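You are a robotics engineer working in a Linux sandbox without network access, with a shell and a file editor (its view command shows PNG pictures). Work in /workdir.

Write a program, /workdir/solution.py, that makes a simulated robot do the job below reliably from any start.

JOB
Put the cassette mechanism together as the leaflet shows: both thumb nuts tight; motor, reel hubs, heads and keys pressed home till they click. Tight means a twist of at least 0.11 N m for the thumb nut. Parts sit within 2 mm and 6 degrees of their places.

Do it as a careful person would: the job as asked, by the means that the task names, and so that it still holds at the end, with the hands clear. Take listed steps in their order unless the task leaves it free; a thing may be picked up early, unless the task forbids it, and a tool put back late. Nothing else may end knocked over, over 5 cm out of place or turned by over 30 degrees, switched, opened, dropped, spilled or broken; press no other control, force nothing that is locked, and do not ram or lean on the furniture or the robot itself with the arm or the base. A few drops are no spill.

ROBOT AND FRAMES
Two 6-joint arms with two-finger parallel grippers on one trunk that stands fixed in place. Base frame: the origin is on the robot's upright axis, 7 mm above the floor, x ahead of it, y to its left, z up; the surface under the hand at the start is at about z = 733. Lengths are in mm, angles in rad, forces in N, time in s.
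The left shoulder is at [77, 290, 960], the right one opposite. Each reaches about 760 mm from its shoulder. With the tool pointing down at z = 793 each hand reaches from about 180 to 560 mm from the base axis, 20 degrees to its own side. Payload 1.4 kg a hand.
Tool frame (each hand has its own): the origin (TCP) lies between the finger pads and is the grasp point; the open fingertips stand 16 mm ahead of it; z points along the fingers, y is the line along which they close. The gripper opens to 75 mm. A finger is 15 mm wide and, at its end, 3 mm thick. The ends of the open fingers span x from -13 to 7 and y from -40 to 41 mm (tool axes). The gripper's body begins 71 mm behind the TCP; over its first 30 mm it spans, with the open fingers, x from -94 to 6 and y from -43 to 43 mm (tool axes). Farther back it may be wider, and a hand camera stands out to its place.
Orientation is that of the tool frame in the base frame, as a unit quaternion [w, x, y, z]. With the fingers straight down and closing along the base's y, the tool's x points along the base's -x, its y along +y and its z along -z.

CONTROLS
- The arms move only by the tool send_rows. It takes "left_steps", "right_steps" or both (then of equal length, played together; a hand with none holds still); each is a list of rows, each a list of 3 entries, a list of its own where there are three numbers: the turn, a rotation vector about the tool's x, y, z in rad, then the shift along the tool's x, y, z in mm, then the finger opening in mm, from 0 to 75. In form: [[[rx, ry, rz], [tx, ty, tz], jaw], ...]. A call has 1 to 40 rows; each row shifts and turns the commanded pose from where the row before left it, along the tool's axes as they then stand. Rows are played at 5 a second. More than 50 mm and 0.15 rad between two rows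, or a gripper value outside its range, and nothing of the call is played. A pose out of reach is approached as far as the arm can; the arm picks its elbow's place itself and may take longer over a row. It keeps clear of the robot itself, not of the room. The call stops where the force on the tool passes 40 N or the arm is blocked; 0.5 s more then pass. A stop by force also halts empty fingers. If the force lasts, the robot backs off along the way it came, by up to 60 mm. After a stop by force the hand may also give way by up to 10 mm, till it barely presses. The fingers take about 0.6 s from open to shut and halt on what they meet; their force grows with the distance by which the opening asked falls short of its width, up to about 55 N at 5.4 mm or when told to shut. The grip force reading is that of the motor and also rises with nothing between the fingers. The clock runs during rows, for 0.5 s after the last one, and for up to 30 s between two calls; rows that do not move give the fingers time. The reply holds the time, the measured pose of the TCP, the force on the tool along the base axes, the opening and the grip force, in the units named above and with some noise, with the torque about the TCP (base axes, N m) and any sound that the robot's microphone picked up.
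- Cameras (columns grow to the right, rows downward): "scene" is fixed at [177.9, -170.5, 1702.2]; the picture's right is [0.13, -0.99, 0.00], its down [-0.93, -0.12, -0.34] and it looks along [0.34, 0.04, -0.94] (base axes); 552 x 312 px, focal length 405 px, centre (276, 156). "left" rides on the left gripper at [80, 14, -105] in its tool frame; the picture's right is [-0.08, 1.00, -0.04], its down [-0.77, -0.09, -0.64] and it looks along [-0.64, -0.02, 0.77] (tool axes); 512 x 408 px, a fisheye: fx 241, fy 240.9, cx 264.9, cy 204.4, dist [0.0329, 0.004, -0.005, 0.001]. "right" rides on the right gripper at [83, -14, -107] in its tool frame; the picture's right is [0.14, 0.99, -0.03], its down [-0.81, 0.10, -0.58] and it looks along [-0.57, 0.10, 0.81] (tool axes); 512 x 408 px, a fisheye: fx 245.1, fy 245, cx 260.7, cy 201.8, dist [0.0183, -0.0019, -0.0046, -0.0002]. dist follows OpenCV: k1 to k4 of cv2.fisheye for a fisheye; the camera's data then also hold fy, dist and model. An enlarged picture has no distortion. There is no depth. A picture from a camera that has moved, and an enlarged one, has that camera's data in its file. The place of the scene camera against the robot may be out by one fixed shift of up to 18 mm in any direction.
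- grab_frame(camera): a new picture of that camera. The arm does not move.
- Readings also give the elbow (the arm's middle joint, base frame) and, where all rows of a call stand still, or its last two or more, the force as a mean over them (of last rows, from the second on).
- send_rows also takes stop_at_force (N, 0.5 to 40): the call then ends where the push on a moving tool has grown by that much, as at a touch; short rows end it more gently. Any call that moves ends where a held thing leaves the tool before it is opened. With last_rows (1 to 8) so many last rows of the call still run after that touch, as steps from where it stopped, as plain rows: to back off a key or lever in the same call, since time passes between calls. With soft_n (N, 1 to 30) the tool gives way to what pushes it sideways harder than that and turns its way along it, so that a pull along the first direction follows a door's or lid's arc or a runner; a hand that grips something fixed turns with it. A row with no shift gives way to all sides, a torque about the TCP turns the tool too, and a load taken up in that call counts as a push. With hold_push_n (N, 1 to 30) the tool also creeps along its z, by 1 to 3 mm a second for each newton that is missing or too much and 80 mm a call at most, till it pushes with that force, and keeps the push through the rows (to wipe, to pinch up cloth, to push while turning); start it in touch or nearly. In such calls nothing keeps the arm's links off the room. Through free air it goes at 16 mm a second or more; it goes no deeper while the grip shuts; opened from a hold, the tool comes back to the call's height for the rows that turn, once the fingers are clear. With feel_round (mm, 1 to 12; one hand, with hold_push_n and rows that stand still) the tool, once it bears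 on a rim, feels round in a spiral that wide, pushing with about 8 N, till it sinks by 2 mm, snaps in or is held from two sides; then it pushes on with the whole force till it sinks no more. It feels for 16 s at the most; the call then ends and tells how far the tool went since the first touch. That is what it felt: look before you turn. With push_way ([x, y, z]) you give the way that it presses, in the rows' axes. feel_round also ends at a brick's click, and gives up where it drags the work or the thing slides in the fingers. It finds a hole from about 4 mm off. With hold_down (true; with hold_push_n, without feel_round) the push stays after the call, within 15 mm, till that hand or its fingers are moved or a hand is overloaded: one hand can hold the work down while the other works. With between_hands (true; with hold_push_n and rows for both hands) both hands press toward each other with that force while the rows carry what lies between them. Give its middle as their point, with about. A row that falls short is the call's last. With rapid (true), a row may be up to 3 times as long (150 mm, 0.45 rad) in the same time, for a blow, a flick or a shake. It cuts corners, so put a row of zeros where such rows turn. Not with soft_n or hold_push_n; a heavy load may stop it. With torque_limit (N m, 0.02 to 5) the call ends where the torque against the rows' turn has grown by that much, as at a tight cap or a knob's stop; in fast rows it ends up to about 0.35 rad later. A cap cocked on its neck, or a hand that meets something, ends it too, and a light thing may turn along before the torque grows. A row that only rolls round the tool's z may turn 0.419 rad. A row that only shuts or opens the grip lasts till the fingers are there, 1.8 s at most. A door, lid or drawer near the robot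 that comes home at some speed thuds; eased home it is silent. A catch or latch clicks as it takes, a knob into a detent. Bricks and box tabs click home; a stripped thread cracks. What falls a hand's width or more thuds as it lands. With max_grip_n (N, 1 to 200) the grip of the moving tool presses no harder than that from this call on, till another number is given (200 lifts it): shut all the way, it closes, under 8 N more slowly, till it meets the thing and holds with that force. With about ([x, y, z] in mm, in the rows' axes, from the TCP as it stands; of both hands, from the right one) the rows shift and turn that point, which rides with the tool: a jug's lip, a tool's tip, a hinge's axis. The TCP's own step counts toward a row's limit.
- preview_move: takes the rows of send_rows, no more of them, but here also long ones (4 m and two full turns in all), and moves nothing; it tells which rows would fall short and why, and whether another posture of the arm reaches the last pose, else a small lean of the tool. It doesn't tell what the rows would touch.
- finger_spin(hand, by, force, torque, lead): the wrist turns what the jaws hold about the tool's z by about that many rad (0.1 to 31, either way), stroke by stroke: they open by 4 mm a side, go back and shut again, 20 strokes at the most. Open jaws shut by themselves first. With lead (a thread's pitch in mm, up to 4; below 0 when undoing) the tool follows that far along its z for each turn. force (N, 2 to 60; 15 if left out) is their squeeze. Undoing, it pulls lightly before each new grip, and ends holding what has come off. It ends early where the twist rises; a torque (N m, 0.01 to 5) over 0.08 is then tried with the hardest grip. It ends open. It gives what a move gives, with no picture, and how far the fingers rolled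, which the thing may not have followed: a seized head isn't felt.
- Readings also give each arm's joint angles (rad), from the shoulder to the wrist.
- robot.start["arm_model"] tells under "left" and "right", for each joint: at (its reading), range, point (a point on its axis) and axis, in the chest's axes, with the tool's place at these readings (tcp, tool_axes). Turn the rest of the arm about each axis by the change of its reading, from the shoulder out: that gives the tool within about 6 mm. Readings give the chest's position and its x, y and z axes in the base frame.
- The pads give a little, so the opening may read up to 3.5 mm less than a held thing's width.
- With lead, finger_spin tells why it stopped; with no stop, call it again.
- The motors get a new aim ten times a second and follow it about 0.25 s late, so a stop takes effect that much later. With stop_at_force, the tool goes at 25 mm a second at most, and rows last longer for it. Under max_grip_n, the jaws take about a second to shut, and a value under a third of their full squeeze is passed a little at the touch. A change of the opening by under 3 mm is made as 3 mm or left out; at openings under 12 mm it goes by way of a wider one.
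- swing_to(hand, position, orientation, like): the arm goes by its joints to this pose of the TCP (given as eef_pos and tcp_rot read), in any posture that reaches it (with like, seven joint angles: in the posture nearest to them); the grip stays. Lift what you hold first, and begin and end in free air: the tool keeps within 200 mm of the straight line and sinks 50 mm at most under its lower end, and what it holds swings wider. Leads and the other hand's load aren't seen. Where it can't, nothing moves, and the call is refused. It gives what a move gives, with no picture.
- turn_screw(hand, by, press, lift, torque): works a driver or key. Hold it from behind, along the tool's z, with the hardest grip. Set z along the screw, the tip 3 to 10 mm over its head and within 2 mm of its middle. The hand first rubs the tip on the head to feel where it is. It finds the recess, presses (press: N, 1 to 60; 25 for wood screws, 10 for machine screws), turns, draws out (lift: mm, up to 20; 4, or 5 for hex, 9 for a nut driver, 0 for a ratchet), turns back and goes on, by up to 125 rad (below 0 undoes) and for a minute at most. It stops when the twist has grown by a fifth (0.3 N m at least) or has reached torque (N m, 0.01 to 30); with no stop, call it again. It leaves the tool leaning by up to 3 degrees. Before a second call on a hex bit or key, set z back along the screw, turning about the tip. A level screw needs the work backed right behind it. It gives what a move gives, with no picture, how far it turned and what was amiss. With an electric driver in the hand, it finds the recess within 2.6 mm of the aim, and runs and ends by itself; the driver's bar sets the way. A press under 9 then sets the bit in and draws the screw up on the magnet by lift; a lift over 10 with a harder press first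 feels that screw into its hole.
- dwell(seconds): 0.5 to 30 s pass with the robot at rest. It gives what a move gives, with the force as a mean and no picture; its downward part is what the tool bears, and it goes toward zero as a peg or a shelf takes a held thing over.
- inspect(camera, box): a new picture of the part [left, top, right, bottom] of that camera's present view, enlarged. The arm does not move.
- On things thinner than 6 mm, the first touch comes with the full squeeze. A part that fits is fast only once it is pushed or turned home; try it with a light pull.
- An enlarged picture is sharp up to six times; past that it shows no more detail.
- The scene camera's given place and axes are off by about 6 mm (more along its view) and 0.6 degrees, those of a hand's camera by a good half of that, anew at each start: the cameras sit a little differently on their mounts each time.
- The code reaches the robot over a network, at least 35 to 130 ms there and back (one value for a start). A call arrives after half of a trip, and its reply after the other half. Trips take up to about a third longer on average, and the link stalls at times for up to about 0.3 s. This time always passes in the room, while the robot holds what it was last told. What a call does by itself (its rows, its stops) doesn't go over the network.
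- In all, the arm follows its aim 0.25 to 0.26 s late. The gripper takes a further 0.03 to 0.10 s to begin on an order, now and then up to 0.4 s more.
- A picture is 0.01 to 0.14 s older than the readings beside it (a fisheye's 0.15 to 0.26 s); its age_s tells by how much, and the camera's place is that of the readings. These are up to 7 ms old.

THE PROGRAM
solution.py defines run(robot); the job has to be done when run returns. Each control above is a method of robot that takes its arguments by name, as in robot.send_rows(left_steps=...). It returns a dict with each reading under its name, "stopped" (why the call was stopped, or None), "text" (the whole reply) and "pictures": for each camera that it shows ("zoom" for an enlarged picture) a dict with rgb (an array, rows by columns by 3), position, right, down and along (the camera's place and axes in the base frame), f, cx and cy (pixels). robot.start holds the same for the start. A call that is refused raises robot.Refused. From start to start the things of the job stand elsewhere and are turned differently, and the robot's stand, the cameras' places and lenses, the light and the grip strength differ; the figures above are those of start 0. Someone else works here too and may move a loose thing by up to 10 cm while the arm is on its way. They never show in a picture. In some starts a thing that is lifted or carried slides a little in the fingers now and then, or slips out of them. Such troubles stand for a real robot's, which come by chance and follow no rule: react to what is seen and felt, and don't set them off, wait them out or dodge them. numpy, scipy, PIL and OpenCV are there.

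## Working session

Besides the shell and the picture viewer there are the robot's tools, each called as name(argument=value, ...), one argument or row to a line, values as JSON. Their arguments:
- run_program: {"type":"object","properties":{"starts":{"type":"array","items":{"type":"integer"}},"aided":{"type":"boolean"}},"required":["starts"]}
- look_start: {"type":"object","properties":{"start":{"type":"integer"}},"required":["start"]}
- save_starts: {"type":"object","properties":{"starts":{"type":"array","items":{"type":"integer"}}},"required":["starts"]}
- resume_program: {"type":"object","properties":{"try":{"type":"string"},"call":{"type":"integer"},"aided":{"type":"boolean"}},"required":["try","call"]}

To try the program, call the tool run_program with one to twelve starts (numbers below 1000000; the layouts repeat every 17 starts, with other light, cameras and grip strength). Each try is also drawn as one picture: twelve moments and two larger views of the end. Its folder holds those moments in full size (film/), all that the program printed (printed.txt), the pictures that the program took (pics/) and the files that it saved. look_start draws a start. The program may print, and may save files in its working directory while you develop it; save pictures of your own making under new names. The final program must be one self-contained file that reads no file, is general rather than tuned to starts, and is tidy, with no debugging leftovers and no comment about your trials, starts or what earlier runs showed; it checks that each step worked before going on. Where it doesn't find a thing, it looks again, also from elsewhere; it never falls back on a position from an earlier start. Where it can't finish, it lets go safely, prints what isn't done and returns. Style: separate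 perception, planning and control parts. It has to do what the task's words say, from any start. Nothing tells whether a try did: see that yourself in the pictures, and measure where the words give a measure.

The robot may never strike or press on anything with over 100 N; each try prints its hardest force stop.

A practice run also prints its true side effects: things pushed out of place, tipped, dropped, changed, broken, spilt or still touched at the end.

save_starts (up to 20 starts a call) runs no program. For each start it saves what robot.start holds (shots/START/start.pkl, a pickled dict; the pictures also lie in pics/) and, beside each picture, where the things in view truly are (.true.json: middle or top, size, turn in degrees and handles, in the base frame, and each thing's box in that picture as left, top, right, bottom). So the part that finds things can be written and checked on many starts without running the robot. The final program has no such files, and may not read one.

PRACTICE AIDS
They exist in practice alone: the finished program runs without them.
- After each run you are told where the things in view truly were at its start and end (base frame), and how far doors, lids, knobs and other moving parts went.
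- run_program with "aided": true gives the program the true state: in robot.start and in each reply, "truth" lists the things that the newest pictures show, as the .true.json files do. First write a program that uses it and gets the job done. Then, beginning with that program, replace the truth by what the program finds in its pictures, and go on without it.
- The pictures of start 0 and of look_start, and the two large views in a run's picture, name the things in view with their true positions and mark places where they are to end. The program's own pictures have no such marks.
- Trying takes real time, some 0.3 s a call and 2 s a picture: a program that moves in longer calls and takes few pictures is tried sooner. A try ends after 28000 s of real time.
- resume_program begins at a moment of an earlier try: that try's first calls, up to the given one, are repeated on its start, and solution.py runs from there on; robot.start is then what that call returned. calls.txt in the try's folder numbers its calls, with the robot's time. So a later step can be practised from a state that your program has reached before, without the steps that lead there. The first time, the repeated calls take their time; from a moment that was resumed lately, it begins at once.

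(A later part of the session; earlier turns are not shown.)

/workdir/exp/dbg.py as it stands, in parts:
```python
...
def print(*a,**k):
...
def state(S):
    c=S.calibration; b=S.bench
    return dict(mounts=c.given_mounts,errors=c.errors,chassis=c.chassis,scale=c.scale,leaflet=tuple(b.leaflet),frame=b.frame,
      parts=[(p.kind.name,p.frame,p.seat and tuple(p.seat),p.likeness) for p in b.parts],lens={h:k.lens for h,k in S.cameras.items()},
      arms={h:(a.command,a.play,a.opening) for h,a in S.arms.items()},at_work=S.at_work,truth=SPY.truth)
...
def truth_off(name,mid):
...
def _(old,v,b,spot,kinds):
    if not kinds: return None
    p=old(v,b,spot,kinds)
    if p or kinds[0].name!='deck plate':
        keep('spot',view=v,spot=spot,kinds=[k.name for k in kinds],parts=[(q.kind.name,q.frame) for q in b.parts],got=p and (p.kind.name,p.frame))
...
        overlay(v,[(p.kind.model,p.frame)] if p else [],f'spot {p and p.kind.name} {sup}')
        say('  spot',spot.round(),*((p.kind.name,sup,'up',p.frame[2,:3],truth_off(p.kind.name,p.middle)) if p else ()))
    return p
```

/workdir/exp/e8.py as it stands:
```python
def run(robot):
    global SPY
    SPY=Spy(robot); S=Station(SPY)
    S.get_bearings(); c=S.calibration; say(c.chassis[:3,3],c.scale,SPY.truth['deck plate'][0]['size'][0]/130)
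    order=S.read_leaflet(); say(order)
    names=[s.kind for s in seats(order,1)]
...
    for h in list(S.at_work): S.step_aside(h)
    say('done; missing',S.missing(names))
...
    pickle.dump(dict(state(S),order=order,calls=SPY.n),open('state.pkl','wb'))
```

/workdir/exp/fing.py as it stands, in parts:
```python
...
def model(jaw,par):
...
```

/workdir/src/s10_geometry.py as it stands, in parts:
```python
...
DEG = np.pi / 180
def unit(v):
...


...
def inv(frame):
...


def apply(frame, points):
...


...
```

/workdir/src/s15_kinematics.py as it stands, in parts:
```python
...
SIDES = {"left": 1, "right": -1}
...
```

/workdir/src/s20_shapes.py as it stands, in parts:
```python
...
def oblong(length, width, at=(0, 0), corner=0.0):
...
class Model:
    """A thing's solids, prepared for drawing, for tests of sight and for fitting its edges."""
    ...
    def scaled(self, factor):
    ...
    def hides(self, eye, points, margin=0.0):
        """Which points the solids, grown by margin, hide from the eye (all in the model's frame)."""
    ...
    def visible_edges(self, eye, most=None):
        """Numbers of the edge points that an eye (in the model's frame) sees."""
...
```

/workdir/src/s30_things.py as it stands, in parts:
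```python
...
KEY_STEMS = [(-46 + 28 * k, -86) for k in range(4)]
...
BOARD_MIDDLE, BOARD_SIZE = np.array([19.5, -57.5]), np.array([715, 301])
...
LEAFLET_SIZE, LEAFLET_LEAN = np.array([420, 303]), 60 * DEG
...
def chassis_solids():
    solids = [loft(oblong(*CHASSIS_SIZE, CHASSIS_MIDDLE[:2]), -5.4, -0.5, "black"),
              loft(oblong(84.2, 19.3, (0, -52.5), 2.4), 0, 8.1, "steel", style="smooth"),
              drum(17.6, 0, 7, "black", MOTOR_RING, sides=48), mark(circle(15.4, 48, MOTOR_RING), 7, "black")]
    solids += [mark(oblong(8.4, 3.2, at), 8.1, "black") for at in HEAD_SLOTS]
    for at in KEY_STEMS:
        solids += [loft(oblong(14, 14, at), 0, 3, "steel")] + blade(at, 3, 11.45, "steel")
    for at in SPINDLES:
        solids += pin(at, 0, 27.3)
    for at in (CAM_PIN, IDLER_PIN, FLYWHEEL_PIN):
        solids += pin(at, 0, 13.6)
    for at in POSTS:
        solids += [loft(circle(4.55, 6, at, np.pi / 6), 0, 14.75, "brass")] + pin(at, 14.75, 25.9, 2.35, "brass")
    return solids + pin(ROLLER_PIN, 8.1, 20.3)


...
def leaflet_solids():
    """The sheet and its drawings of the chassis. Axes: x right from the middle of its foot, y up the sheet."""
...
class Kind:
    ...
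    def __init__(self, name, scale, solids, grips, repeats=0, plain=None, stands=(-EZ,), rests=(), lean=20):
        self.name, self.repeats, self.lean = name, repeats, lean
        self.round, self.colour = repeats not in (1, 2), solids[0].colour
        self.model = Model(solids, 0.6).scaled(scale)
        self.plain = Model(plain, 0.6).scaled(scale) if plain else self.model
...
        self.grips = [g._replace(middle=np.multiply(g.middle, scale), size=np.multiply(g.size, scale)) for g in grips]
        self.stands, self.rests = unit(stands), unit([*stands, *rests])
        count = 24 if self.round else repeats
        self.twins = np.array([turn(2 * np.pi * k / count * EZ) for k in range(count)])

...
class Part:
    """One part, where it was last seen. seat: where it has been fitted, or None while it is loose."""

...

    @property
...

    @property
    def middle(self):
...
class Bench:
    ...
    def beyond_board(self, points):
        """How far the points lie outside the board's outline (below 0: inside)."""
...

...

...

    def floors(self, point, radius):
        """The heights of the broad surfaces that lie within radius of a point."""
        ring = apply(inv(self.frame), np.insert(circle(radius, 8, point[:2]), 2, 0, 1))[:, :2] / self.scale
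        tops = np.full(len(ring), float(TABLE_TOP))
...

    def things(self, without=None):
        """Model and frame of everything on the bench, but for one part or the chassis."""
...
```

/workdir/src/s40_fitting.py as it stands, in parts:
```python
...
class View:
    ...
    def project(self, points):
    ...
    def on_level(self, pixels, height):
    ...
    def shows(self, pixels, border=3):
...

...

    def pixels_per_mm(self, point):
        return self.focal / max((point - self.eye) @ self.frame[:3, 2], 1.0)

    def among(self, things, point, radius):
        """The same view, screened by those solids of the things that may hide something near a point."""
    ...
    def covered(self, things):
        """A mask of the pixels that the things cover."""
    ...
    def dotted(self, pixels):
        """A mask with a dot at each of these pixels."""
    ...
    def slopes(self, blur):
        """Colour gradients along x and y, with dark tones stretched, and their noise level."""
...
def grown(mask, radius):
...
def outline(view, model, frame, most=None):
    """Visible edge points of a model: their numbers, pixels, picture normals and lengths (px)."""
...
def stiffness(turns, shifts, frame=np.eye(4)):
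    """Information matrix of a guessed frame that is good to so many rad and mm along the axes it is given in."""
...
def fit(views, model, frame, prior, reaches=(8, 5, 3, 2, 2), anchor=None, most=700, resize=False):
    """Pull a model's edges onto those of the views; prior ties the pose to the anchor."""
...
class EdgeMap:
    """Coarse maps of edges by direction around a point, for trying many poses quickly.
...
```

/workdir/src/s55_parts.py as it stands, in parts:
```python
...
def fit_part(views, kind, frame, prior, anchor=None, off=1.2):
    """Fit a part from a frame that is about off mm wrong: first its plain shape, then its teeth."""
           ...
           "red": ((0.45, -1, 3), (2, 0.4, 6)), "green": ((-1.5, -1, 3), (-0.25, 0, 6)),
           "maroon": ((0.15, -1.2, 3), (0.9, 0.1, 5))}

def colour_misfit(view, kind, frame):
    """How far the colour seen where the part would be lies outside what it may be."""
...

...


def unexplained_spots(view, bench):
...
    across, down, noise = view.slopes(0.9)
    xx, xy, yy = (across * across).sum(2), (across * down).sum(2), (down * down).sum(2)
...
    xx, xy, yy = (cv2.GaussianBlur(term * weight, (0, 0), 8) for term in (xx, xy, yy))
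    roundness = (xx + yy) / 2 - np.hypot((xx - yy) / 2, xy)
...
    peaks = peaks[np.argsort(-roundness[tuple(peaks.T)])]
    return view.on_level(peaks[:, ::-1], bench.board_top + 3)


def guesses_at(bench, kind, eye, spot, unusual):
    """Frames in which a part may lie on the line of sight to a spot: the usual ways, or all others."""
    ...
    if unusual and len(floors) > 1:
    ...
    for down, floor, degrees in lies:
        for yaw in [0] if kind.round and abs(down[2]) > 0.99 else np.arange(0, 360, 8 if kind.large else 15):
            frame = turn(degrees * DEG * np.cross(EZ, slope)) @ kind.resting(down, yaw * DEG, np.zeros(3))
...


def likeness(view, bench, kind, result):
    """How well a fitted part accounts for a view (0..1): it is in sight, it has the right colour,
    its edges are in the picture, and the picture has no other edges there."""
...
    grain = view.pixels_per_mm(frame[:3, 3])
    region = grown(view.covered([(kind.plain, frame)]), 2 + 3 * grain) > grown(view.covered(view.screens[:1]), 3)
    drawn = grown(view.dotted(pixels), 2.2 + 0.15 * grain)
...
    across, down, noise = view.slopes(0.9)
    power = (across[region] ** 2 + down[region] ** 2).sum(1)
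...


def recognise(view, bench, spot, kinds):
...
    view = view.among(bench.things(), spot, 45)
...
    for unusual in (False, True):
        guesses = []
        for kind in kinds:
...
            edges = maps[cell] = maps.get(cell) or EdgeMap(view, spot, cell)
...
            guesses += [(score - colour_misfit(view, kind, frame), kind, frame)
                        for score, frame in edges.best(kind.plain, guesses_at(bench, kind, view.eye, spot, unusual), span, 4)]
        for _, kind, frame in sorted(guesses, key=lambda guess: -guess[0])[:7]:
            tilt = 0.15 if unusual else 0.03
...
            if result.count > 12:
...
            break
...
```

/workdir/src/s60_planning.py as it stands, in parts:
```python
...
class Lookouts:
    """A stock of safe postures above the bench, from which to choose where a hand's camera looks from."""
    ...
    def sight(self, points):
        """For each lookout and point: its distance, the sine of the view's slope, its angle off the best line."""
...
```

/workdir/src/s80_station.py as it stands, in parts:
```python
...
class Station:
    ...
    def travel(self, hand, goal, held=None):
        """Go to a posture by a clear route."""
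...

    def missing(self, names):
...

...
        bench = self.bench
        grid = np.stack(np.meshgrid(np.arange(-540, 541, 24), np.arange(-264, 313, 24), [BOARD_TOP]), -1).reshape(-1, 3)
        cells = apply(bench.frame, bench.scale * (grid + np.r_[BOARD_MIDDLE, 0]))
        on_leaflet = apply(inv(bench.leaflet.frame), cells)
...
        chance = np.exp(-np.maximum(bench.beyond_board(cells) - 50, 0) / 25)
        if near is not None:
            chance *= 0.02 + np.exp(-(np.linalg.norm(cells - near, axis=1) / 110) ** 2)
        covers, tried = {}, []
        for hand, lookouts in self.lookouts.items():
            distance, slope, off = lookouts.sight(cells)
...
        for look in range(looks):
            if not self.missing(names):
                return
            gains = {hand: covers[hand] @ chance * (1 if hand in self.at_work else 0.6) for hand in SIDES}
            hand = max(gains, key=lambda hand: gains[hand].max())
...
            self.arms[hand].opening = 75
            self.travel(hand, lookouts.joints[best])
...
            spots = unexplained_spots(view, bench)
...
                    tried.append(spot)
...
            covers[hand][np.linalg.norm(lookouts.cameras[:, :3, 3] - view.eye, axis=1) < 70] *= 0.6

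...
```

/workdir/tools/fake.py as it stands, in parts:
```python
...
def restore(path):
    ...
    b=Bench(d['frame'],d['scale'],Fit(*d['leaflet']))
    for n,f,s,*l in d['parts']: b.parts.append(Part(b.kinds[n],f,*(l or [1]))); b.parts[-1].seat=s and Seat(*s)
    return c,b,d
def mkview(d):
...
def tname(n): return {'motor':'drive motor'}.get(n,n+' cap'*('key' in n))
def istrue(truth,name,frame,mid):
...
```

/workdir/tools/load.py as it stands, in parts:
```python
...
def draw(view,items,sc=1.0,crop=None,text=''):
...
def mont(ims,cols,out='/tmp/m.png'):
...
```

```bash
cd /workdir && python3 - <<'E'
p='src/s55_parts.py'; s=open(p).read()
i=s.index('def recognise(')
s=s[:i]+'''def likeness(view, bench, kind, result):
    """How well a fitted part accounts for a view (0..1): it is in sight, it has the right colour,
    its edges are in the picture, and the picture has no other edges there."""
    frame = result.frame
    chosen, pixels, _, _ = outline(view, kind.model, frame)
    in_sight = len(chosen) / len(kind.model.visible_edges(apply(inv(frame), view.eye)))
    grain = view.pixels_per_mm(frame[:3, 3])
    region = grown(view.covered([(kind.plain, frame)]), 2 + 3 * grain) > grown(view.covered(view.screens[:1]), 3)
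    drawn = grown(view.dotted(pixels), 2.2 + 0.15 * grain)
    fixtures = grown(view.dotted(fixture_pixels(view, bench)), 2 + 2 * grain)
    across, down, noise = view.slopes(0.9)
    power = (across[region] ** 2 + down[region] ** 2).sum(1)
    strength = power ** 2.25 / (power ** 2 + (60 * noise ** 2) ** 2)
    accounted = strength @ drawn[region] / (strength @ (drawn | (1 - fixtures))[region] + 1e-9)
    return result.support * accounted * min(1, in_sight / 0.8) - colour_misfit(view, kind, frame)


def recognise(view, bench, spot, kinds):
    """The part of one of these kinds that the view most likely shows at a spot, or None."""
    view = view.among(bench.things(), spot, 45)
    maps, best = {}, Part(None, None, 0.35)
    for unusual in (False, True):
        guesses = []
        for kind in kinds:
            cell = 2.2 if kind.large else 1.0
            edges = maps[cell] = maps.get(cell) or EdgeMap(view, spot, cell)
            span = min(int(0.9 * kind.model.radius + 5), 24)
            guesses += [(score - colour_misfit(view, kind, frame), kind, frame)
                        for score, frame in edges.best(kind.plain, guesses_at(bench, kind, view.eye, spot, unusual), span, 4)]
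        for _, kind, frame in sorted(guesses, key=lambda guess: -guess[0])[:7]:
            tilt = 0.15 if unusual else 0.03
            result = fit_part([view], kind, frame, stiffness((tilt, tilt, 0.2), (6, 6, 2), frame), off=2)
            if result.count > 12:
                part = Part(kind, result.frame, likeness(view, bench, kind, result) - 0.05 * (result.frame[2, 2] < -0.7))
                best = max(best, part, key=lambda part: part.likeness)
        if best.likeness > 0.62:
            break
    return best if best.kind else None


'''
i=s.index('def unexplained_spots('); j=s.index('def guesses_at(')
s=s[:i]+'''def fixture_pixels(view, bench):
    return np.vstack([outline(view, model, bench.frame)[1] for model in (bench.board, bench.chassis)])


def unexplained_spots(view, bench):
    """Points where the picture shows something compact that isn't known for sure yet, the plainest first."""
    across, down, noise = view.slopes(0.9)
    xx, xy, yy = (across * across).sum(2), (across * down).sum(2), (down * down).sum(2)
    known = view.screens[:1] + [(part.kind.plain, part.frame) for part in bench.parts if part.sure] + [
        (Model(leaflet_solids()[:1], 99).scaled(bench.leaflet.scale), bench.leaflet.frame),
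        (Model(bench.board.solids[2:], 99).scaled(bench.scale), bench.frame)]
    ignored = view.covered(known) | view.dotted(fixture_pixels(view, bench)) | (view.rgb.max(2) < 8)
    weight = (1 - grown(ignored, 4)) / (xx + yy + 60 * noise ** 2)
    xx, xy, yy = (cv2.GaussianBlur(term * weight, (0, 0), 8) for term in (xx, xy, yy))
    roundness = (xx + yy) / 2 - np.hypot((xx - yy) / 2, xy)
    peaks = np.argwhere((roundness > 0.05) & (roundness == cv2.dilate(roundness, np.ones((21, 21), np.uint8))))
    peaks = peaks[np.argsort(-roundness[tuple(peaks.T)])]
    return view.on_level(peaks[:, ::-1], bench.board_top + 3)


'''+s[j:]
s=s.replace("8 if kind.model.radius > 40 else 15","8 if kind.large else 15")
s=s.replace('"maroon": ((0.25, -1.1, 3), (0.9, 0.1, 5))','"maroon": ((0.15, -1.2, 3), (0.9, 0.1, 5))')
open(p,'w').write(s)

p='src/s30_things.py'; s=open(p).read()
s=s.replace('''    def __init__(self, kind, frame):
        self.kind, self.frame, self.seat = kind, frame, None
''','''    def __init__(self, kind, frame, likeness):
        self.kind, self.frame, self.likeness, self.seat = kind, frame, likeness, None

    @property
    def sure(self):
        return self.likeness > 0.52
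''')
s=s.replace('''        self.grips = [g._replace(''','''        self.large = self.model.radius > 40
        self.grips = [g._replace(''')
s=s.replace("BOARD_TOP, TABLE_TOP = -8, -17","BOARD_TOP, TABLE_TOP, TABLE_FRONT = -8, -17, -258")
s=s.replace('''    def floors(self, point, radius):''','''    def on_table(self, points):
        return apply(inv(self.frame), points)[..., 1] > TABLE_FRONT * self.scale

    def on_chassis(self, points):
        return (np.abs(apply(inv(self.frame), points) / self.scale - CHASSIS_MIDDLE)[..., :2] < CHASSIS_SIZE / 2).all(-1)

    def floors(self, point, radius):''')
s=s.replace("CHASSIS_MIDDLE = np.array([19.9, -28.8, 0])","CHASSIS_MIDDLE, CHASSIS_SIZE = np.array([19.9, -28.8, 0]), np.array([192, 140.5])")
s=s.replace("oblong(192, 140.5, CHASSIS_MIDDLE[:2])","oblong(*CHASSIS_SIZE, CHASSIS_MIDDLE[:2])")
open(p,'w').write(s)

p='src/s80_station.py'; s=open(p).read()
i=s.index('    def missing(self, names):')
s=s[:i]+'''    def missing(self, names):
        """Which of the parts named aren't known for sure."""
        return Counter(names) - Counter(part.kind.name for part in self.bench.parts if part.sure)

    def search(self, names, looks, near=None):
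        """Look over the bench, first near a point, till all the parts named are known or the looks are spent."""
        bench = self.bench
        grid = np.stack(np.meshgrid(np.arange(-540, 541, 24), np.arange(-264, 313, 24), [BOARD_TOP]), -1).reshape(-1, 3)
        cells = apply(bench.frame, bench.scale * (grid + np.r_[BOARD_MIDDLE, 0]))
        on_leaflet = apply(inv(bench.leaflet.frame), cells)
        cells = cells[bench.on_table(cells) & (cells[:, 0] > 150)
                      & ((np.abs(on_leaflet[:, 0]) > LEAFLET_SIZE[0] / 2) | (on_leaflet[:, 2] > 0))]
        chance = np.exp(-np.maximum(bench.beyond_board(cells) - 50, 0) / 25)
        if near is not None:
            chance *= 0.02 + np.exp(-(np.linalg.norm(cells - near, axis=1) / 110) ** 2)
        covers, tried = {}, []
        for hand, lookouts in self.lookouts.items():
            distance, slope, off = lookouts.sight(cells)
            covers[hand] = ((distance < 350) & (off < 0.47)) * np.clip((slope - 0.5) / 0.25, 0, 1).astype(np.float32)
        for look in range(looks):
            if not self.missing(names):
                return
            gains = {hand: covers[hand] @ chance * (1 if hand in self.at_work else 0.6) for hand in SIDES}
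            hand = max(gains, key=lambda hand: gains[hand].max())
            camera, lookouts, best = self.cameras[hand], self.lookouts[hand], gains[hand].argmax()
            self.arms[hand].opening = 75
            self.travel(hand, lookouts.joints[best])
            view = camera.view(apply(camera.frame, 100 * Lookouts.BEST_SIGHT), 62)
            spots = unexplained_spots(view, bench)
            likely = (bench.beyond_board(spots) < 70 + 8 * look) & bench.on_table(spots)
            if near is None and look < 10:
                likely &= ~bench.on_chassis(spots)
            for spot in spots[likely & view.shows_well(spots)][:20]:
                if self.missing(names) and sum(np.linalg.norm(spot - other) < 12 for other in tried) < 2:
                    tried.append(spot)
                    self._identify(camera, view, spot)
            chance *= 1 - 0.92 * covers[hand][best] * view.shows_well(cells)
            covers[hand][np.linalg.norm(lookouts.cameras[:, :3, 3] - view.eye, axis=1) < 70] *= 0.6

    def _identify(self, camera, view, spot):
        """Look closely at a spot of a wide view, and note the part that lies there."""
        bench = self.bench
        there = [part for part in bench.parts if part.kind.plain.hides(
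            apply(inv(part.frame), view.eye), apply(inv(part.frame), [2 * spot - view.eye]), 2)[0]]
        if any(part.sure for part in there):
            return
        bench.parts = [part for part in bench.parts if part not in there]
        for large in (True, False):
            found = recognise(view if large else camera.view(spot, 42), bench, spot,
                              [kind for kind in bench.kinds.values() if kind.large == large])
            if found and all(np.linalg.norm(found.middle - other.middle) > 10 for other in bench.parts):
                there.append(found)
                if found.likeness > 0.62:
                    break
        bench.parts += sorted(there, key=lambda part: part.likeness)[-1:]


'''
open(p,'w').write(s)
p='src/s40_fitting.py'; s=open(p).read()
s=s.replace('''    def pixels_per_mm(self''','''    def shows_well(self, points):
        """Which points are seen from near and from above, well inside the picture and clear of the fingers."""
        rays, pixels = points - self.eye, self.project(points)
        column, row = np.clip(pixels, 0, self.size - 1).astype(int).T
        return ((np.linalg.norm(rays, axis=1) < 400) & (unit(rays)[:, 2] < -0.5) & self.shows(pixels, 28)
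                & (grown(self.covered(self.screens), 14)[row, column] == 0))

    def pixels_per_mm(self''')
open(p,'w').write(s)
p='exp/e8.py'; s=open(p).read()
s=s.replace("S.search(names)","S.search(names,14)").replace("[k.name for k in S.missing(names)])","S.missing(names))\n    for p in S.bench.parts: print('FINAL',p.kind.name,round(p.likeness,2),'tilt',round(np.arccos(p.frame[2,2])/DEG),truth_off(p.kind.name,p.middle))")
open(p,'w').write(s)
p='exp/dbg.py'; s=open(p).read()
s=s.replace("sup=p and round(fit([v.among(b.things(),spot,45)],p.kind.model,p.frame,stiffness(.01,1),(2,)).support,2)","sup=p and round(p.likeness,2)")
s=s.replace("p.seat and tuple(p.seat))","p.seat and tuple(p.seat),p.likeness)")
open(p,'w').write(s)
p='tools/fake.py'; s=open(p).read()
s=s.replace("for n,f,s in d['parts']: b.parts.append(Part(b.kinds[n],f))","for n,f,s,*l in d['parts']: b.parts.append(Part(b.kinds[n],f,*(l or [1])))")
open(p,'w').write(s)
E
tools/mk.sh exp/dbg.py exp/e8.py; df -h /workdir | tail -1; du -sh runs
```

```text
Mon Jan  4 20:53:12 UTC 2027
/dev/vda        252G  3.6G   78G   5% /
1.6G	runs
```

run_program(
  starts=[0,3,6,9,15,16],
  aided=true,
)

```text
start 0: the program ran to its end; ended at 367 s after 136 calls; force stops 0; side effects: none; picture: runs/015_start0/film.png
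truly, at the start (base frame, mm): flywheel middle [533.0, 22.0, 748.0], turned -99.0 degrees; idler gear middle [393.0, -320.0, 748.0], turned -163.0 degrees; cam gear middle [615.0, 214.0, 748.0], turned -29.0 degrees; reel gear middle [399.0, 223.0, 748.0], turned -168.0 degrees; reel gear middle [608.0, 130.0, 748.0], turned -8.0 degrees; deck plate middle [415.0, 109.0, 755.0], turned 91.0 degrees; pinch roller middle [493.0, -437.0, 747.0], turned -122.0 degrees; drive motor middle [344.0, 61.0, 750.0], turned -54.0 degrees; thumb nut middle [428.0, -25.0, 747.0], turned 99.0 degrees; thumb nut middle [398.0, -389.0, 747.0], turned 2.0 degrees; reel hub middle [473.0, -471.0, 740.0], turned -107.0 degrees; play head middle [624.0, -77.0, 747.0], turned -178.0 degrees; erase head middle [588.0, -223.0, 746.0], turned -142.0 degrees; record key cap middle [387.0, -249.0, 748.0], turned 7.0 degrees; wind key cap middle [502.0, -300.0, 748.0], turned -79.0 degrees; play key cap middle [348.0, -42.0, 740.0], turned 159.0 degrees
truly, at the end (base frame, mm): flywheel middle [533.0, 22.0, 748.0], turned -99.0 degrees; idler gear middle [393.0, -320.0, 748.0], turned -163.0 degrees; cam gear middle [615.0, 214.0, 748.0], turned -29.0 degrees; reel gear middle [399.0, 223.0, 748.0], turned -168.0 degrees; reel gear middle [608.0, 130.0, 748.0], turned -8.0 degrees; deck plate middle [415.0, 109.0, 755.0], turned 91.0 degrees; pinch roller middle [493.0, -437.0, 747.0], turned -122.0 degrees; drive motor middle [344.0, 61.0, 750.0], turned -54.0 degrees; thumb nut middle [428.0, -25.0, 747.0], turned 99.0 degrees; reel hub middle [659.0, -117.0, 739.0], turned -130.0 degrees; thumb nut middle [398.0, -389.0, 747.0], turned 2.0 degrees; reel hub middle [473.0, -471.0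, 740.0], turned -107.0 degrees; play head middle [624.0, -77.0, 747.0], turned -178.0 degrees; erase head middle [588.0, -223.0, 746.0], turned -142.0 degrees; record key cap middle [387.0, -249.0, 748.0], turned 7.0 degrees; wind key cap middle [502.0, -300.0, 748.0], turned -79.0 degrees

start 3: the program ran to its end; ended at 194 s after 86 calls; force stops 0; side effects: none; picture: runs/015_start3/film.png
truly, at the start (base frame, mm): flywheel middle [426.0, 77.0, 745.0], turned -76.0 degrees; idler gear middle [326.0, 203.0, 741.0], turned 140.0 degrees; cam gear middle [438.0, 200.0, 737.0], turned -157.0 degrees; reel gear middle [408.0, 22.0, 745.0], turned -90.0 degrees; reel gear middle [528.0, 110.0, 745.0], turned -93.0 degrees; deck plate middle [311.0, 86.0, 753.0], turned 73.0 degrees; pinch roller middle [178.0, -142.0, 737.0], turned -94.0 degrees; drive motor middle [267.0, -122.0, 753.0], turned -158.0 degrees; thumb nut middle [356.0, -36.0, 745.0], turned -104.0 degrees; reel hub middle [234.0, -499.0, 738.0], turned 31.0 degrees; thumb nut middle [281.0, -513.0, 736.0], turned 161.0 degrees; play head middle [214.0, -190.0, 745.0], turned 167.0 degrees; erase head middle [197.0, -488.0, 735.0], turned -35.0 degrees; record key cap middle [207.0, -408.0, 746.0], turned 115.0 degrees; wind key cap middle [401.0, -306.0, 746.0], turned -49.0 degrees; play key cap middle [403.0, -374.0, 746.0], turned -145.0 degrees
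truly, at the end (base frame, mm): flywheel middle [426.0, 77.0, 745.0], turned -76.0 degrees; idler gear middle [326.0, 203.0, 741.0], turned 140.0 degrees; cam gear middle [438.0, 200.0, 737.0], turned -157.0 degrees; reel gear middle [408.0, 22.0, 745.0], turned -90.0 degrees; reel gear middle [528.0, 110.0, 745.0], turned -93.0 degrees; deck plate middle [311.0, 86.0, 753.0], turned 73.0 degrees; pinch roller middle [178.0, -142.0, 737.0], turned -94.0 degrees; drive motor middle [267.0, -122.0, 753.0], turned -158.0 degrees; thumb nut middle [356.0, -36.0, 745.0], turned -104.0 degrees; reel hub middle [234.0, -499.0, 738.0], turned 31.0 degrees; thumb nut middle [281.0, -513.0, 736.0], turned 161.0 degrees; play head middle [214.0, -190.0, 745.0], turned 167.0 degrees; erase head middle [197.0, -488.0, 735.0], turned -35.0 degrees; record key cap middle [207.0, -408.0, 746.0], turned 115.0 degrees; wind key cap middle [401.0, -306.0, 746.0], turned -49.0 degrees; play key cap middle [403.0, -374.0, 746.0], turned -145.0 degrees

start 6: the program ran to its end; ended at 426 s after 159 calls; force stops 0; side effects: none; picture: runs/015_start6/film.png
truly, at the start (base frame, mm): flywheel middle [410.0, 357.0, 759.0], turned -14.0 degrees; idler gear middle [586.0, 84.0, 762.0], turned -175.0 degrees; cam gear middle [348.0, 45.0, 762.0], turned 35.0 degrees; reel gear middle [437.0, 179.0, 762.0], turned -33.0 degrees; reel gear middle [487.0, 352.0, 762.0], turned -121.0 degrees; deck plate middle [339.0, 205.0, 770.0], turned 173.0 degrees; pinch roller middle [407.0, -102.0, 761.0], turned 10.0 degrees; drive motor middle [550.0, 362.0, 765.0], turned -21.0 degrees; thumb nut middle [503.0, -139.0, 762.0], turned 157.0 degrees; reel hub middle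 [586.0, -230.0, 763.0], turned -14.0 degrees; thumb nut middle [335.0, 304.0, 762.0], turned 158.0 degrees; reel hub middle [366.0, -164.0, 763.0], turned -62.0 degrees; play head middle [650.0, -332.0, 756.0], turned -43.0 degrees; record key cap middle [596.0, -282.0, 763.0], turned 153.0 degrees; wind key cap middle [402.0, -295.0, 763.0], turned 137.0 degrees; play key cap middle [555.0, -176.0, 763.0], turned -179.0 degrees
truly, at the end (base frame, mm): flywheel middle [410.0, 357.0, 759.0], turned -14.0 degrees; idler gear middle [586.0, 84.0, 762.0], turned -175.0 degrees; cam gear middle [348.0, 45.0, 762.0], turned 35.0 degrees; reel gear middle [437.0, 179.0, 762.0], turned -33.0 degrees; reel gear middle [487.0, 352.0, 762.0], turned -121.0 degrees; deck plate middle [339.0, 205.0, 770.0], turned 173.0 degrees; pinch roller middle [407.0, -102.0, 761.0], turned 10.0 degrees; drive motor middle [550.0, 362.0, 765.0], turned -21.0 degrees; thumb nut middle [503.0, -139.0, 762.0], turned 157.0 degrees; reel hub middle [586.0, -230.0, 763.0], turned -14.0 degrees; thumb nut middle [335.0, 304.0, 762.0], turned 158.0 degrees; reel hub middle [366.0, -164.0, 763.0], turned -62.0 degrees; play head middle [650.0, -332.0, 756.0], turned -43.0 degrees; erase head middle [598.0, -44.0, 761.0], turned -48.0 degrees; record key cap middle [596.0, -282.0, 763.0], turned 153.0 degrees; wind key cap middle [402.0, -295.0, 763.0], turned 137.0 degrees

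start 9: the program ran to its end; ended at 546 s after 193 calls; force stops 0; side effects: none; picture: runs/015_start9/film.png
truly, at the start (base frame, mm): flywheel middle [365.0, 261.0, 748.0], turned 91.0 degrees; idler gear middle [308.0, -5.0, 748.0], turned -72.0 degrees; cam gear middle [461.0, 278.0, 748.0], turned 144.0 degrees; reel gear middle [174.0, 424.0, 740.0], turned -119.0 degrees; reel gear middle [322.0, 338.0, 748.0], turned -39.0 degrees; deck plate middle [260.0, 298.0, 756.0], turned -83.0 degrees; pinch roller middle [569.0, -256.0, 739.0], turned -100.0 degrees; drive motor middle [184.0, 320.0, 747.0], turned -66.0 degrees; thumb nut middle [305.0, 28.0, 748.0], turned -112.0 degrees; reel hub middle [297.0, -192.0, 749.0], turned 139.0 degrees; thumb nut middle [424.0, 266.0, 748.0], turned -4.0 degrees; reel hub middle [326.0, -228.0, 749.0], turned -107.0 degrees; play head middle [288.0, -84.0, 748.0], turned -65.0 degrees; erase head middle [348.0, -282.0, 738.0], turned 146.0 degrees; record key cap middle [235.0, -67.0, 745.0], turned 19.0 degrees; play key cap middle [276.0, 173.0, 749.0], turned 87.0 degrees
truly, at the end (base frame, mm): flywheel middle [365.0, 261.0, 748.0], turned 91.0 degrees; idler gear middle [308.0, -5.0, 748.0], turned -72.0 degrees; cam gear middle [461.0, 278.0, 748.0], turned 144.0 degrees; reel gear middle [174.0, 424.0, 740.0], turned -119.0 degrees; reel gear middle [322.0, 338.0, 748.0], turned -39.0 degrees; deck plate middle [260.0, 298.0, 756.0], turned -83.0 degrees; pinch roller middle [569.0, -256.0, 739.0], turned -100.0 degrees; drive motor middle [184.0, 320.0, 747.0], turned -66.0 degrees; thumb nut middle [305.0, 28.0, 748.0], turned -112.0 degrees; reel hub middle [297.0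, -192.0, 749.0], turned 139.0 degrees; thumb nut middle [424.0, 266.0, 748.0], turned -4.0 degrees; reel hub middle [326.0, -228.0, 749.0], turned -107.0 degrees; play head middle [288.0, -84.0, 748.0], turned -65.0 degrees; erase head middle [348.0, -282.0, 738.0], turned 146.0 degrees; record key cap middle [235.0, -67.0, 745.0], turned 19.0 degrees; play key cap middle [276.0, 173.0, 749.0], turned 87.0 degrees

start 15: the program ran to its end; ended at 323 s after 131 calls; force stops 0; side effects: none; picture: runs/015_start15/film.png
truly, at the start (base frame, mm): flywheel middle [525.0, 347.0, 757.0], turned -142.0 degrees; idler gear middle [522.0, 77.0, 760.0], turned -154.0 degrees; cam gear middle [490.0, 251.0, 760.0], turned 177.0 degrees; reel gear middle [434.0, 301.0, 760.0], turned 103.0 degrees; reel gear middle [372.0, 340.0, 760.0], turned 60.0 degrees; deck plate middle [303.0, 220.0, 768.0], turned 106.0 degrees; pinch roller middle [518.0, -345.0, 750.0], turned 17.0 degrees; drive motor middle [527.0, 200.0, 768.0], turned 69.0 degrees; thumb nut middle [398.0, -327.0, 759.0], turned -70.0 degrees; reel hub middle [375.0, -260.0, 761.0], turned 121.0 degrees; thumb nut middle [339.0, -74.0, 759.0], turned 165.0 degrees; reel hub middle [606.0, -253.0, 751.0], turned -45.0 degrees; play head middle [570.0, 5.0, 751.0], turned 159.0 degrees; erase head middle [556.0, -327.0, 758.0], turned -76.0 degrees; record key cap middle [544.0, -150.0, 760.0], turned 120.0 degrees; wind key cap middle [330.0, -21.0, 760.0], turned 64.0 degrees
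truly, at the end (base frame, mm): flywheel middle [525.0, 347.0, 757.0], turned -142.0 degrees; idler gear middle [522.0, 77.0, 760.0], turned -154.0 degrees; cam gear middle [490.0, 251.0, 760.0], turned 177.0 degrees; reel gear middle [434.0, 301.0, 760.0], turned 103.0 degrees; reel gear middle [372.0, 340.0, 760.0], turned 60.0 degrees; deck plate middle [303.0, 220.0, 768.0], turned 106.0 degrees; pinch roller middle [518.0, -345.0, 750.0], turned 17.0 degrees; drive motor middle [527.0, 200.0, 768.0], turned 69.0 degrees; thumb nut middle [398.0, -327.0, 759.0], turned -70.0 degrees; reel hub middle [375.0, -260.0, 761.0], turned 121.0 degrees; thumb nut middle [339.0, -74.0, 759.0], turned 165.0 degrees; reel hub middle [606.0, -253.0, 751.0], turned -45.0 degrees; play head middle [570.0, 5.0, 751.0], turned 159.0 degrees; erase head middle [556.0, -327.0, 758.0], turned -76.0 degrees; record key cap middle [544.0, -150.0, 760.0], turned 120.0 degrees; wind key cap middle [330.0, -21.0, 760.0], turned 64.0 degrees

start 16: the program ran to its end; ended at 340 s after 135 calls; force stops 0; side effects: none; picture: runs/015_start16/film.png
truly, at the start (base frame, mm): flywheel middle [442.0, -128.0, 746.0], turned -107.0 degrees; idler gear middle [564.0, 146.0, 746.0], turned 164.0 degrees; cam gear middle [394.0, 74.0, 746.0], turned 105.0 degrees; reel gear middle [324.0, 31.0, 746.0], turned -131.0 degrees; reel gear middle [422.0, 365.0, 746.0], turned 60.0 degrees; deck plate middle [310.0, 129.0, 754.0], turned 128.0 degrees; drive motor middle [438.0, -20.0, 754.0], turned -104.0 degrees; thumb nut middle [649.0, -303.0, 745.0], turned -98.0 degrees; thumb nut middle [644.0, -372.0, 736.0], turned -19.0 degrees; reel hub middle [557.0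, -261.0, 747.0], turned 135.0 degrees; play head middle [333.0, 181.0, 745.0], turned 98.0 degrees; record key cap middle [726.0, -203.0, 746.0], turned 178.0 degrees; play key cap middle [747.0, -79.0, 746.0], turned 26.0 degrees; wind key cap middle [496.0, -157.0, 746.0], turned 108.0 degrees; stop key cap middle [532.0, -211.0, 746.0], turned 92.0 degrees; cassette parts board middle [522.0, 4.0, 740.0], turned -52.0 degrees
truly, at the end (base frame, mm): flywheel middle [442.0, -128.0, 746.0], turned -107.0 degrees; idler gear middle [564.0, 146.0, 746.0], turned 164.0 degrees; cam gear middle [394.0, 74.0, 746.0], turned 105.0 degrees; reel gear middle [324.0, 31.0, 746.0], turned -131.0 degrees; reel gear middle [422.0, 365.0, 746.0], turned 60.0 degrees; deck plate middle [310.0, 129.0, 754.0], turned 128.0 degrees; pinch roller middle [693.0, 43.0, 736.0], turned 35.0 degrees; drive motor middle [438.0, -20.0, 754.0], turned -104.0 degrees; thumb nut middle [649.0, -303.0, 745.0], turned -98.0 degrees; reel hub middle [678.0, -5.0, 747.0], turned -179.0 degrees; thumb nut middle [644.0, -372.0, 736.0], turned -19.0 degrees; reel hub middle [557.0, -261.0, 747.0], turned 135.0 degrees; play head middle [333.0, 181.0, 745.0], turned 98.0 degrees; erase head middle [638.0, -145.0, 744.0], turned 170.0 degrees; record key cap middle [726.0, -203.0, 746.0], turned 178.0 degrees; play key cap middle [747.0, -79.0, 746.0], turned 26.0 degrees
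```

```bash
cd /workdir; cat > /tmp/b.py <<'E'
exec(open('/workdir/tools/fake.py').read())
for f in sorted(glob.glob(f'runs/{sys.argv[1]}_*/state.pkl')):
    c,b,d=restore(f); L=open(f.replace('state.pkl','log.txt')).read().split('\n')
    print(f,[l for l in L if 'done' in l],sum(' tile ' in l for l in L))
    good=[]
    for p in b.parts:
        o=istrue(d['truth'],p.kind.name,p.frame,p.middle)
        if o is None or p.likeness<.58: print('   ','ok ' if o is not None else 'BAD',p.kind.name,round(p.likeness,2),p.middle.round(),round(np.arccos(p.frame[2,2])/DEG))
E
python3 /tmp/b.py 015
```

```text
runs/015_start0/state.pkl ["#136 t=367 cpu=177 done; missing Counter({'play head': 1})"] 14
    ok  erase head 0.53 [ 589. -224.  746.] 90
    ok  motor 0.52 [344.  60. 747.] 20
    BAD motor 0.35 [378. 142. 750.] 105
    ok  deck plate 0.56 [415. 103. 756.] 3
    BAD play head 0.36 [ 531. -264.  748.] 91
    ok  reel hub 0.53 [ 476. -474.  737.] 0
    BAD deck plate 0.39 [ 334. -390.  759.] 25
    BAD deck plate 0.41 [ 333. -298.  756.] 18
    BAD reel gear 0.5 [606. 133. 742.] 180
    BAD deck plate 0.48 [508. -34. 759.] 13
    BAD wind key 0.46 [ 636. -437.  740.] 91
    BAD erase head 0.38 [ 536. -321.  744.] 87
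    ok  reel hub 0.57 [ 660. -119.  736.] 106
    BAD play head 0.47 [ 474. -126.  753.] 91
runs/015_start15/state.pkl ['#131 t=323 cpu=170 done; missing Counter()'] 10
    BAD play key 0.78 [298.  80. 760.] 0
    BAD stop key 0.85 [ 358. -120.  762.] 1
    ok  reel hub 0.56 [ 609. -252.  750.] 107
    BAD erase head 0.45 [ 462. -207.  758.] 89
    BAD deck plate 0.39 [230.  64. 757.] 8
    BAD erase head 0.45 [ 464. -154.  758.] 85
    BAD wind key 0.38 [244. 333. 762.] 96
    BAD deck plate 0.39 [205. 251. 755.] 8
runs/015_start16/state.pkl ["#135 t=340 cpu=160 done; missing Counter({'reel hub': 1})"] 14
    BAD deck plate 0.36 [222. 101. 748.] 25
    BAD deck plate 0.43 [ 546. -306.  740.] 21
    BAD pinch roller 0.36 [ 594. -412.  737.] 76
    BAD deck plate 0.39 [323. -34. 754.] 42
    BAD wind key 0.36 [128. 162. 739.] 90
    BAD erase head 0.42 [ 676. -158.  745.] 90
    ok  reel hub 0.43 [ 557. -261.  747.] 0
    BAD wind key 0.4 [433. 328. 743.] 48
    BAD play head 0.49 [ 641. -109.  748.] 69
    BAD play head 0.49 [524. 134. 746.] 90
runs/015_start3/state.pkl ['#86 t=194 cpu=72 done; missing Counter()'] 4
    BAD stop key 0.6 [251. -28. 744.] 0
    ok  thumb nut 0.57 [ 278. -513.  742.] 1
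    BAD pinch roller 0.45 [ 136. -415.  745.] 76
    BAD pinch roller 0.55 [ 121. -413.  737.] 76
runs/015_start6/state.pkl ["#159 t=426 cpu=252 done; missing Counter({'motor': 1, 'reel hub': 1, 'play head': 1})"] 14
    BAD wind key 0.4 [407. 185. 765.] 92
    ok  erase head 0.56 [598. -43. 760.] 90
    ok  reel hub 0.52 [ 586. -232.  765.] 0
    BAD stop key 0.71 [ 662. -266.  765.] 0
    ok  play head 0.5 [ 650. -334.  758.] 180
    BAD erase head 0.45 [ 545. -210.  760.] 94
    BAD erase head 0.42 [ 532. -154.  759.] 94
    ok  reel hub 0.49 [ 367. -165.  762.] 0
    BAD wind key 0.36 [ 408. -361.  756.] 88
    BAD deck plate 0.38 [597. 293. 771.] 40
    BAD stop key 0.36 [262. 295. 753.] 119
    BAD deck plate 0.35 [239. 223. 758.] 12
    BAD deck plate 0.37 [339. 200. 780.] 20
    BAD play head 0.35 [ 681. -310.  754.] 88
    BAD erase head 0.37 [350. 168. 761.] 83
    BAD erase head 0.48 [443. -32. 763.] 56
runs/015_start9/state.pkl ["#193 t=546 cpu=363 done; missing Counter({'reel hub': 1})"] 14
    BAD motor 0.51 [ 269. -170.  757.] 86
    ok  reel hub 0.37 [ 296. -194.  751.] 0
    BAD deck plate 0.38 [582. -51. 776.] 38
    BAD play head 0.39 [ 418. -122.  749.] 91
    ok  motor 0.53 [184. 320. 748.] 0
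    ok  reel gear 0.57 [178. 423. 747.] 0
    BAD wind key 0.43 [297. 220. 751.] 95
    BAD pinch roller 0.37 [131. 444. 740.] 90
    BAD deck plate 0.47 [349. 137. 755.] 2
    BAD stop key 0.64 [ 269. -291.  743.] 0
    BAD play head 0.4 [411. -67. 749.] 91
    BAD deck plate 0.35 [ 499. -215.  767.] 30
    BAD play head 0.46 [341.  62. 756.] 89
    BAD deck plate 0.44 [184. 244. 754.] 3
    BAD deck plate 0.66 [475. 310. 754.] 44
    BAD motor 0.4 [444.  29. 764.] 2
    BAD wind key 0.46 [ 273. -251.  744.] 92
    BAD deck plate 0.39 [420. 409. 738.] 0
```

```bash
cd /workdir && cat > /tmp/c.py <<'E'
exec(open('/workdir/tools/fake.py').read())
rows=[]
for f in sorted(glob.glob('runs/015_*/state.pkl')):
    c,b,d=restore(f); tr=d['truth']
    for g in sorted(glob.glob(f.replace('state.pkl','dump/*spot.pkl'))):
        e=pickle.load(open(g,'rb'))
        if e['got']:
            n,T=e['got']; k=b.kinds[n]; ok=istrue(tr,n,T,apply(T,k.model.middle)) is not None or ('key' in n and tname(n) not in tr and T[2,2]>.9)
            rows.append((f,g,ok))
pickle.dump(rows,open('/tmp/rows.pkl','wb')); print(len(rows),sum(r[2] for r in rows))
E
python3 /tmp/c.py; grep -h "reel hub\|motor\|deck plate 0.[5-9]" runs/015_start9/log.txt runs/015_start16/log.txt runs/015_start0/log.txt runs/015_start6/log.txt | grep spot | sed 's/array//' | cut -c1-130
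```

```text
206 123
#61 t=113 cpu=26   spot [ 297. -189.  745.] motor 0.51 up [-1.    0.    0.07] (([  84.61, -489.53,   10.08]), 0)
#68 t=141 cpu=37   spot [ 301. -197.  745.] reel hub 0.37 up [ 0.   -0.01  1.  ] (([-1.08, -1.71,  1.6 ]), 0)
#69 t=141 cpu=40   spot [ 331. -233.  745.] reel hub 0.58 up [-0. -0.  1.] (([-0.57, -1.21,  2.97]), 0)
#87 t=191 cpu=71   spot [182. 316. 745.] motor 0.53 up [0.   0.01 1.  ] (([0.31, 0.17, 1.48]), 0)
#95 t=191 cpu=93   spot [272. 356. 745.] deck plate 0.77 up [-0.   -0.03  1.  ] (([-0.07,  0.92, -0.69]), 0)
#130 t=302 cpu=184   spot [179. 345. 745.] motor 0.39 up [-0.01  0.    1.  ] (([1.92, 1.45, 9.87]), 0)
#131 t=302 cpu=188   spot [180. 293. 745.] motor 0.38 up [-0.01  0.    1.  ] (([1.98, 1.49, 9.72]), 0)
#165 t=409 cpu=288   spot [464. 260. 745.] deck plate 0.66 up [-0.01  0.69  0.72] (([215.24,  12.34,  -1.7 ]), 0)
#170 t=461 cpu=300   spot [452.  28. 745.] motor 0.4 up [ 0.03 -0.    1.  ] (([ 259.7 , -290.53,   17.25]), 0)
#57 t=109 cpu=11   spot [449. -31. 741.] motor 0.73 up [ 0.01 -0.    1.  ] (([-0.63,  0.34, -1.11]), 0)
#61 t=109 cpu=19   spot [296. 111. 741.] deck plate 0.74 up [ 0.02 -0.02  1.  ] (([-0.54,  1.44, -3.22]), 0)
#71 t=139 cpu=47   spot [ 559. -259.  741.] reel hub 0.43 up [-0. -0.  1.] (([ 0.04, -0.56,  0.58]), 0)
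#71 t=139 cpu=47   spot [749. -81. 741.] deck plate 0.55 up [0.19 0.66 0.73] (([ 477.41, -252.66,    5.61]), 0)
#79 t=166 cpu=58   spot [685.  -9. 741.] reel hub 0.69 up [ 0. -0.  1.] (([ 0.49, -1.81, -0.83]), 0)
#79 t=166 cpu=59   spot [693.  42. 741.] deck plate 0.61 up [-0.08  0.61  0.79] (([383.43, -11.23,   2.31]), 0)
#111 t=250 cpu=101   spot [ 558. -258.  741.] reel hub 0.43 up [ 0. -0.  1.] (([-0.3 ,  0.35,  0.23]), 0)
#129 t=308 cpu=147   spot [663. -23. 741.] reel hub 0.6 up [0.01 0.01 1.  ] (([-1.29, -3.03,  0.36]), 0)
#61 t=127 cpu=21   spot [ 477. -472.  743.] reel hub 0.51 up [0.   0.01 1.  ] (([ 0.28, -2.13, -2.19]), 0)
#65 t=148 cpu=28   spot [334.  56. 743.] motor 0.52 up [0.35 0.01 0.94] (([-0.19, -0.55, -2.59]), 21)
#72 t=148 cpu=47   spot [391. 165. 743.] motor 0.35 up [-0.97  0.01 -0.25] (([33.95, 81.44,  0.04]), 21)
#73 t=148 cpu=49   spot [439.  54. 743.] deck plate 0.56 up [ 0.05 -0.    1.  ] (([ 0.29, -5.62,  1.01]), 0)
#92 t=220 cpu=79   spot [ 469. -470.  743.] reel hub 0.53 up [0. 0. 1.] (([ 2.73, -2.56, -2.9 ]), 0)
#102 t=252 cpu=99   spot [349.  34. 743.] motor 0.57 up [0.35 0.02 0.94] (([-0.35, -0.78, -2.05]), 21)
#123 t=312 cpu=143   spot [ 463. -462.  743.] reel hub 0.54 up [-0.01 -0.    1.  ] (([ 0.58, -1.32, -0.57]), 0)
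#133 t=348 cpu=167   spot [ 657. -119.  743.] reel hub 0.57 up [-0.58  0.76 -0.28] (([ 1.45, -2.33, -3.37]), 106)
#58 t=109 cpu=17   spot [332. 159. 758.] deck plate 0.78 up [ 0.02 -0.01  1.  ] (([ 0.33, -0.09, -1.7 ]), 0)
#60 t=109 cpu=26   spot [338. 197. 758.] deck plate 0.76 up [ 0.01 -0.01  1.  ] (([ 0.24, -0.24, -1.39]), 0)
#67 t=136 cpu=42   spot [ 368. -167.  758.] reel hub 0.41 up [-0. -0.  1.] (([-0.55,  0.47,  1.91]), 0)
#73 t=157 cpu=53   spot [ 582. -236.  758.] reel hub 0.52 up [-0. -0.  1.] (([ 0.31, -2.31,  1.7 ]), 0)
#93 t=210 cpu=95   spot [ 368. -171.  758.] reel hub 0.49 up [ 0.   -0.01  1.  ] (([ 0.75, -0.61, -0.59]), 0)
```

```bash
cd /workdir && cat > /tmp/d.py <<'E'
exec(open('/workdir/tools/fake.py').read())
ims=[]
for s,n in [(9,68),(9,69),(16,71),(6,67),(0,133),(9,87),(0,65),(9,61),(0,73),(9,165),(16,79),(6,93)]:
    c,b,d=restore(f'runs/015_start{s}/state.pkl'); e=pickle.load(open(f'runs/015_start{s}/dump/{n:04d}_spot.pkl','rb')); v=mkview(e['view']); k=b.kinds[e['got'][0]]; T=e['got'][1]
    v.rgb=(255*(v.rgb/255.)**.7).astype(np.uint8)
    ims.append(draw(v,[(k.model,T)],300/(2.8*k.model.radius*v.pixels_per_mm(T[:3,3])),(v.project(apply(T,k.model.middle)),300),f'{s} {n} {k.name} {v.pixels_per_mm(T[:3,3]):.1f} n{v.slopes(.9)[2]:.2f}'))
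mont(ims,6)
E
python3 /tmp/d.py
```

```text
(no output)
```

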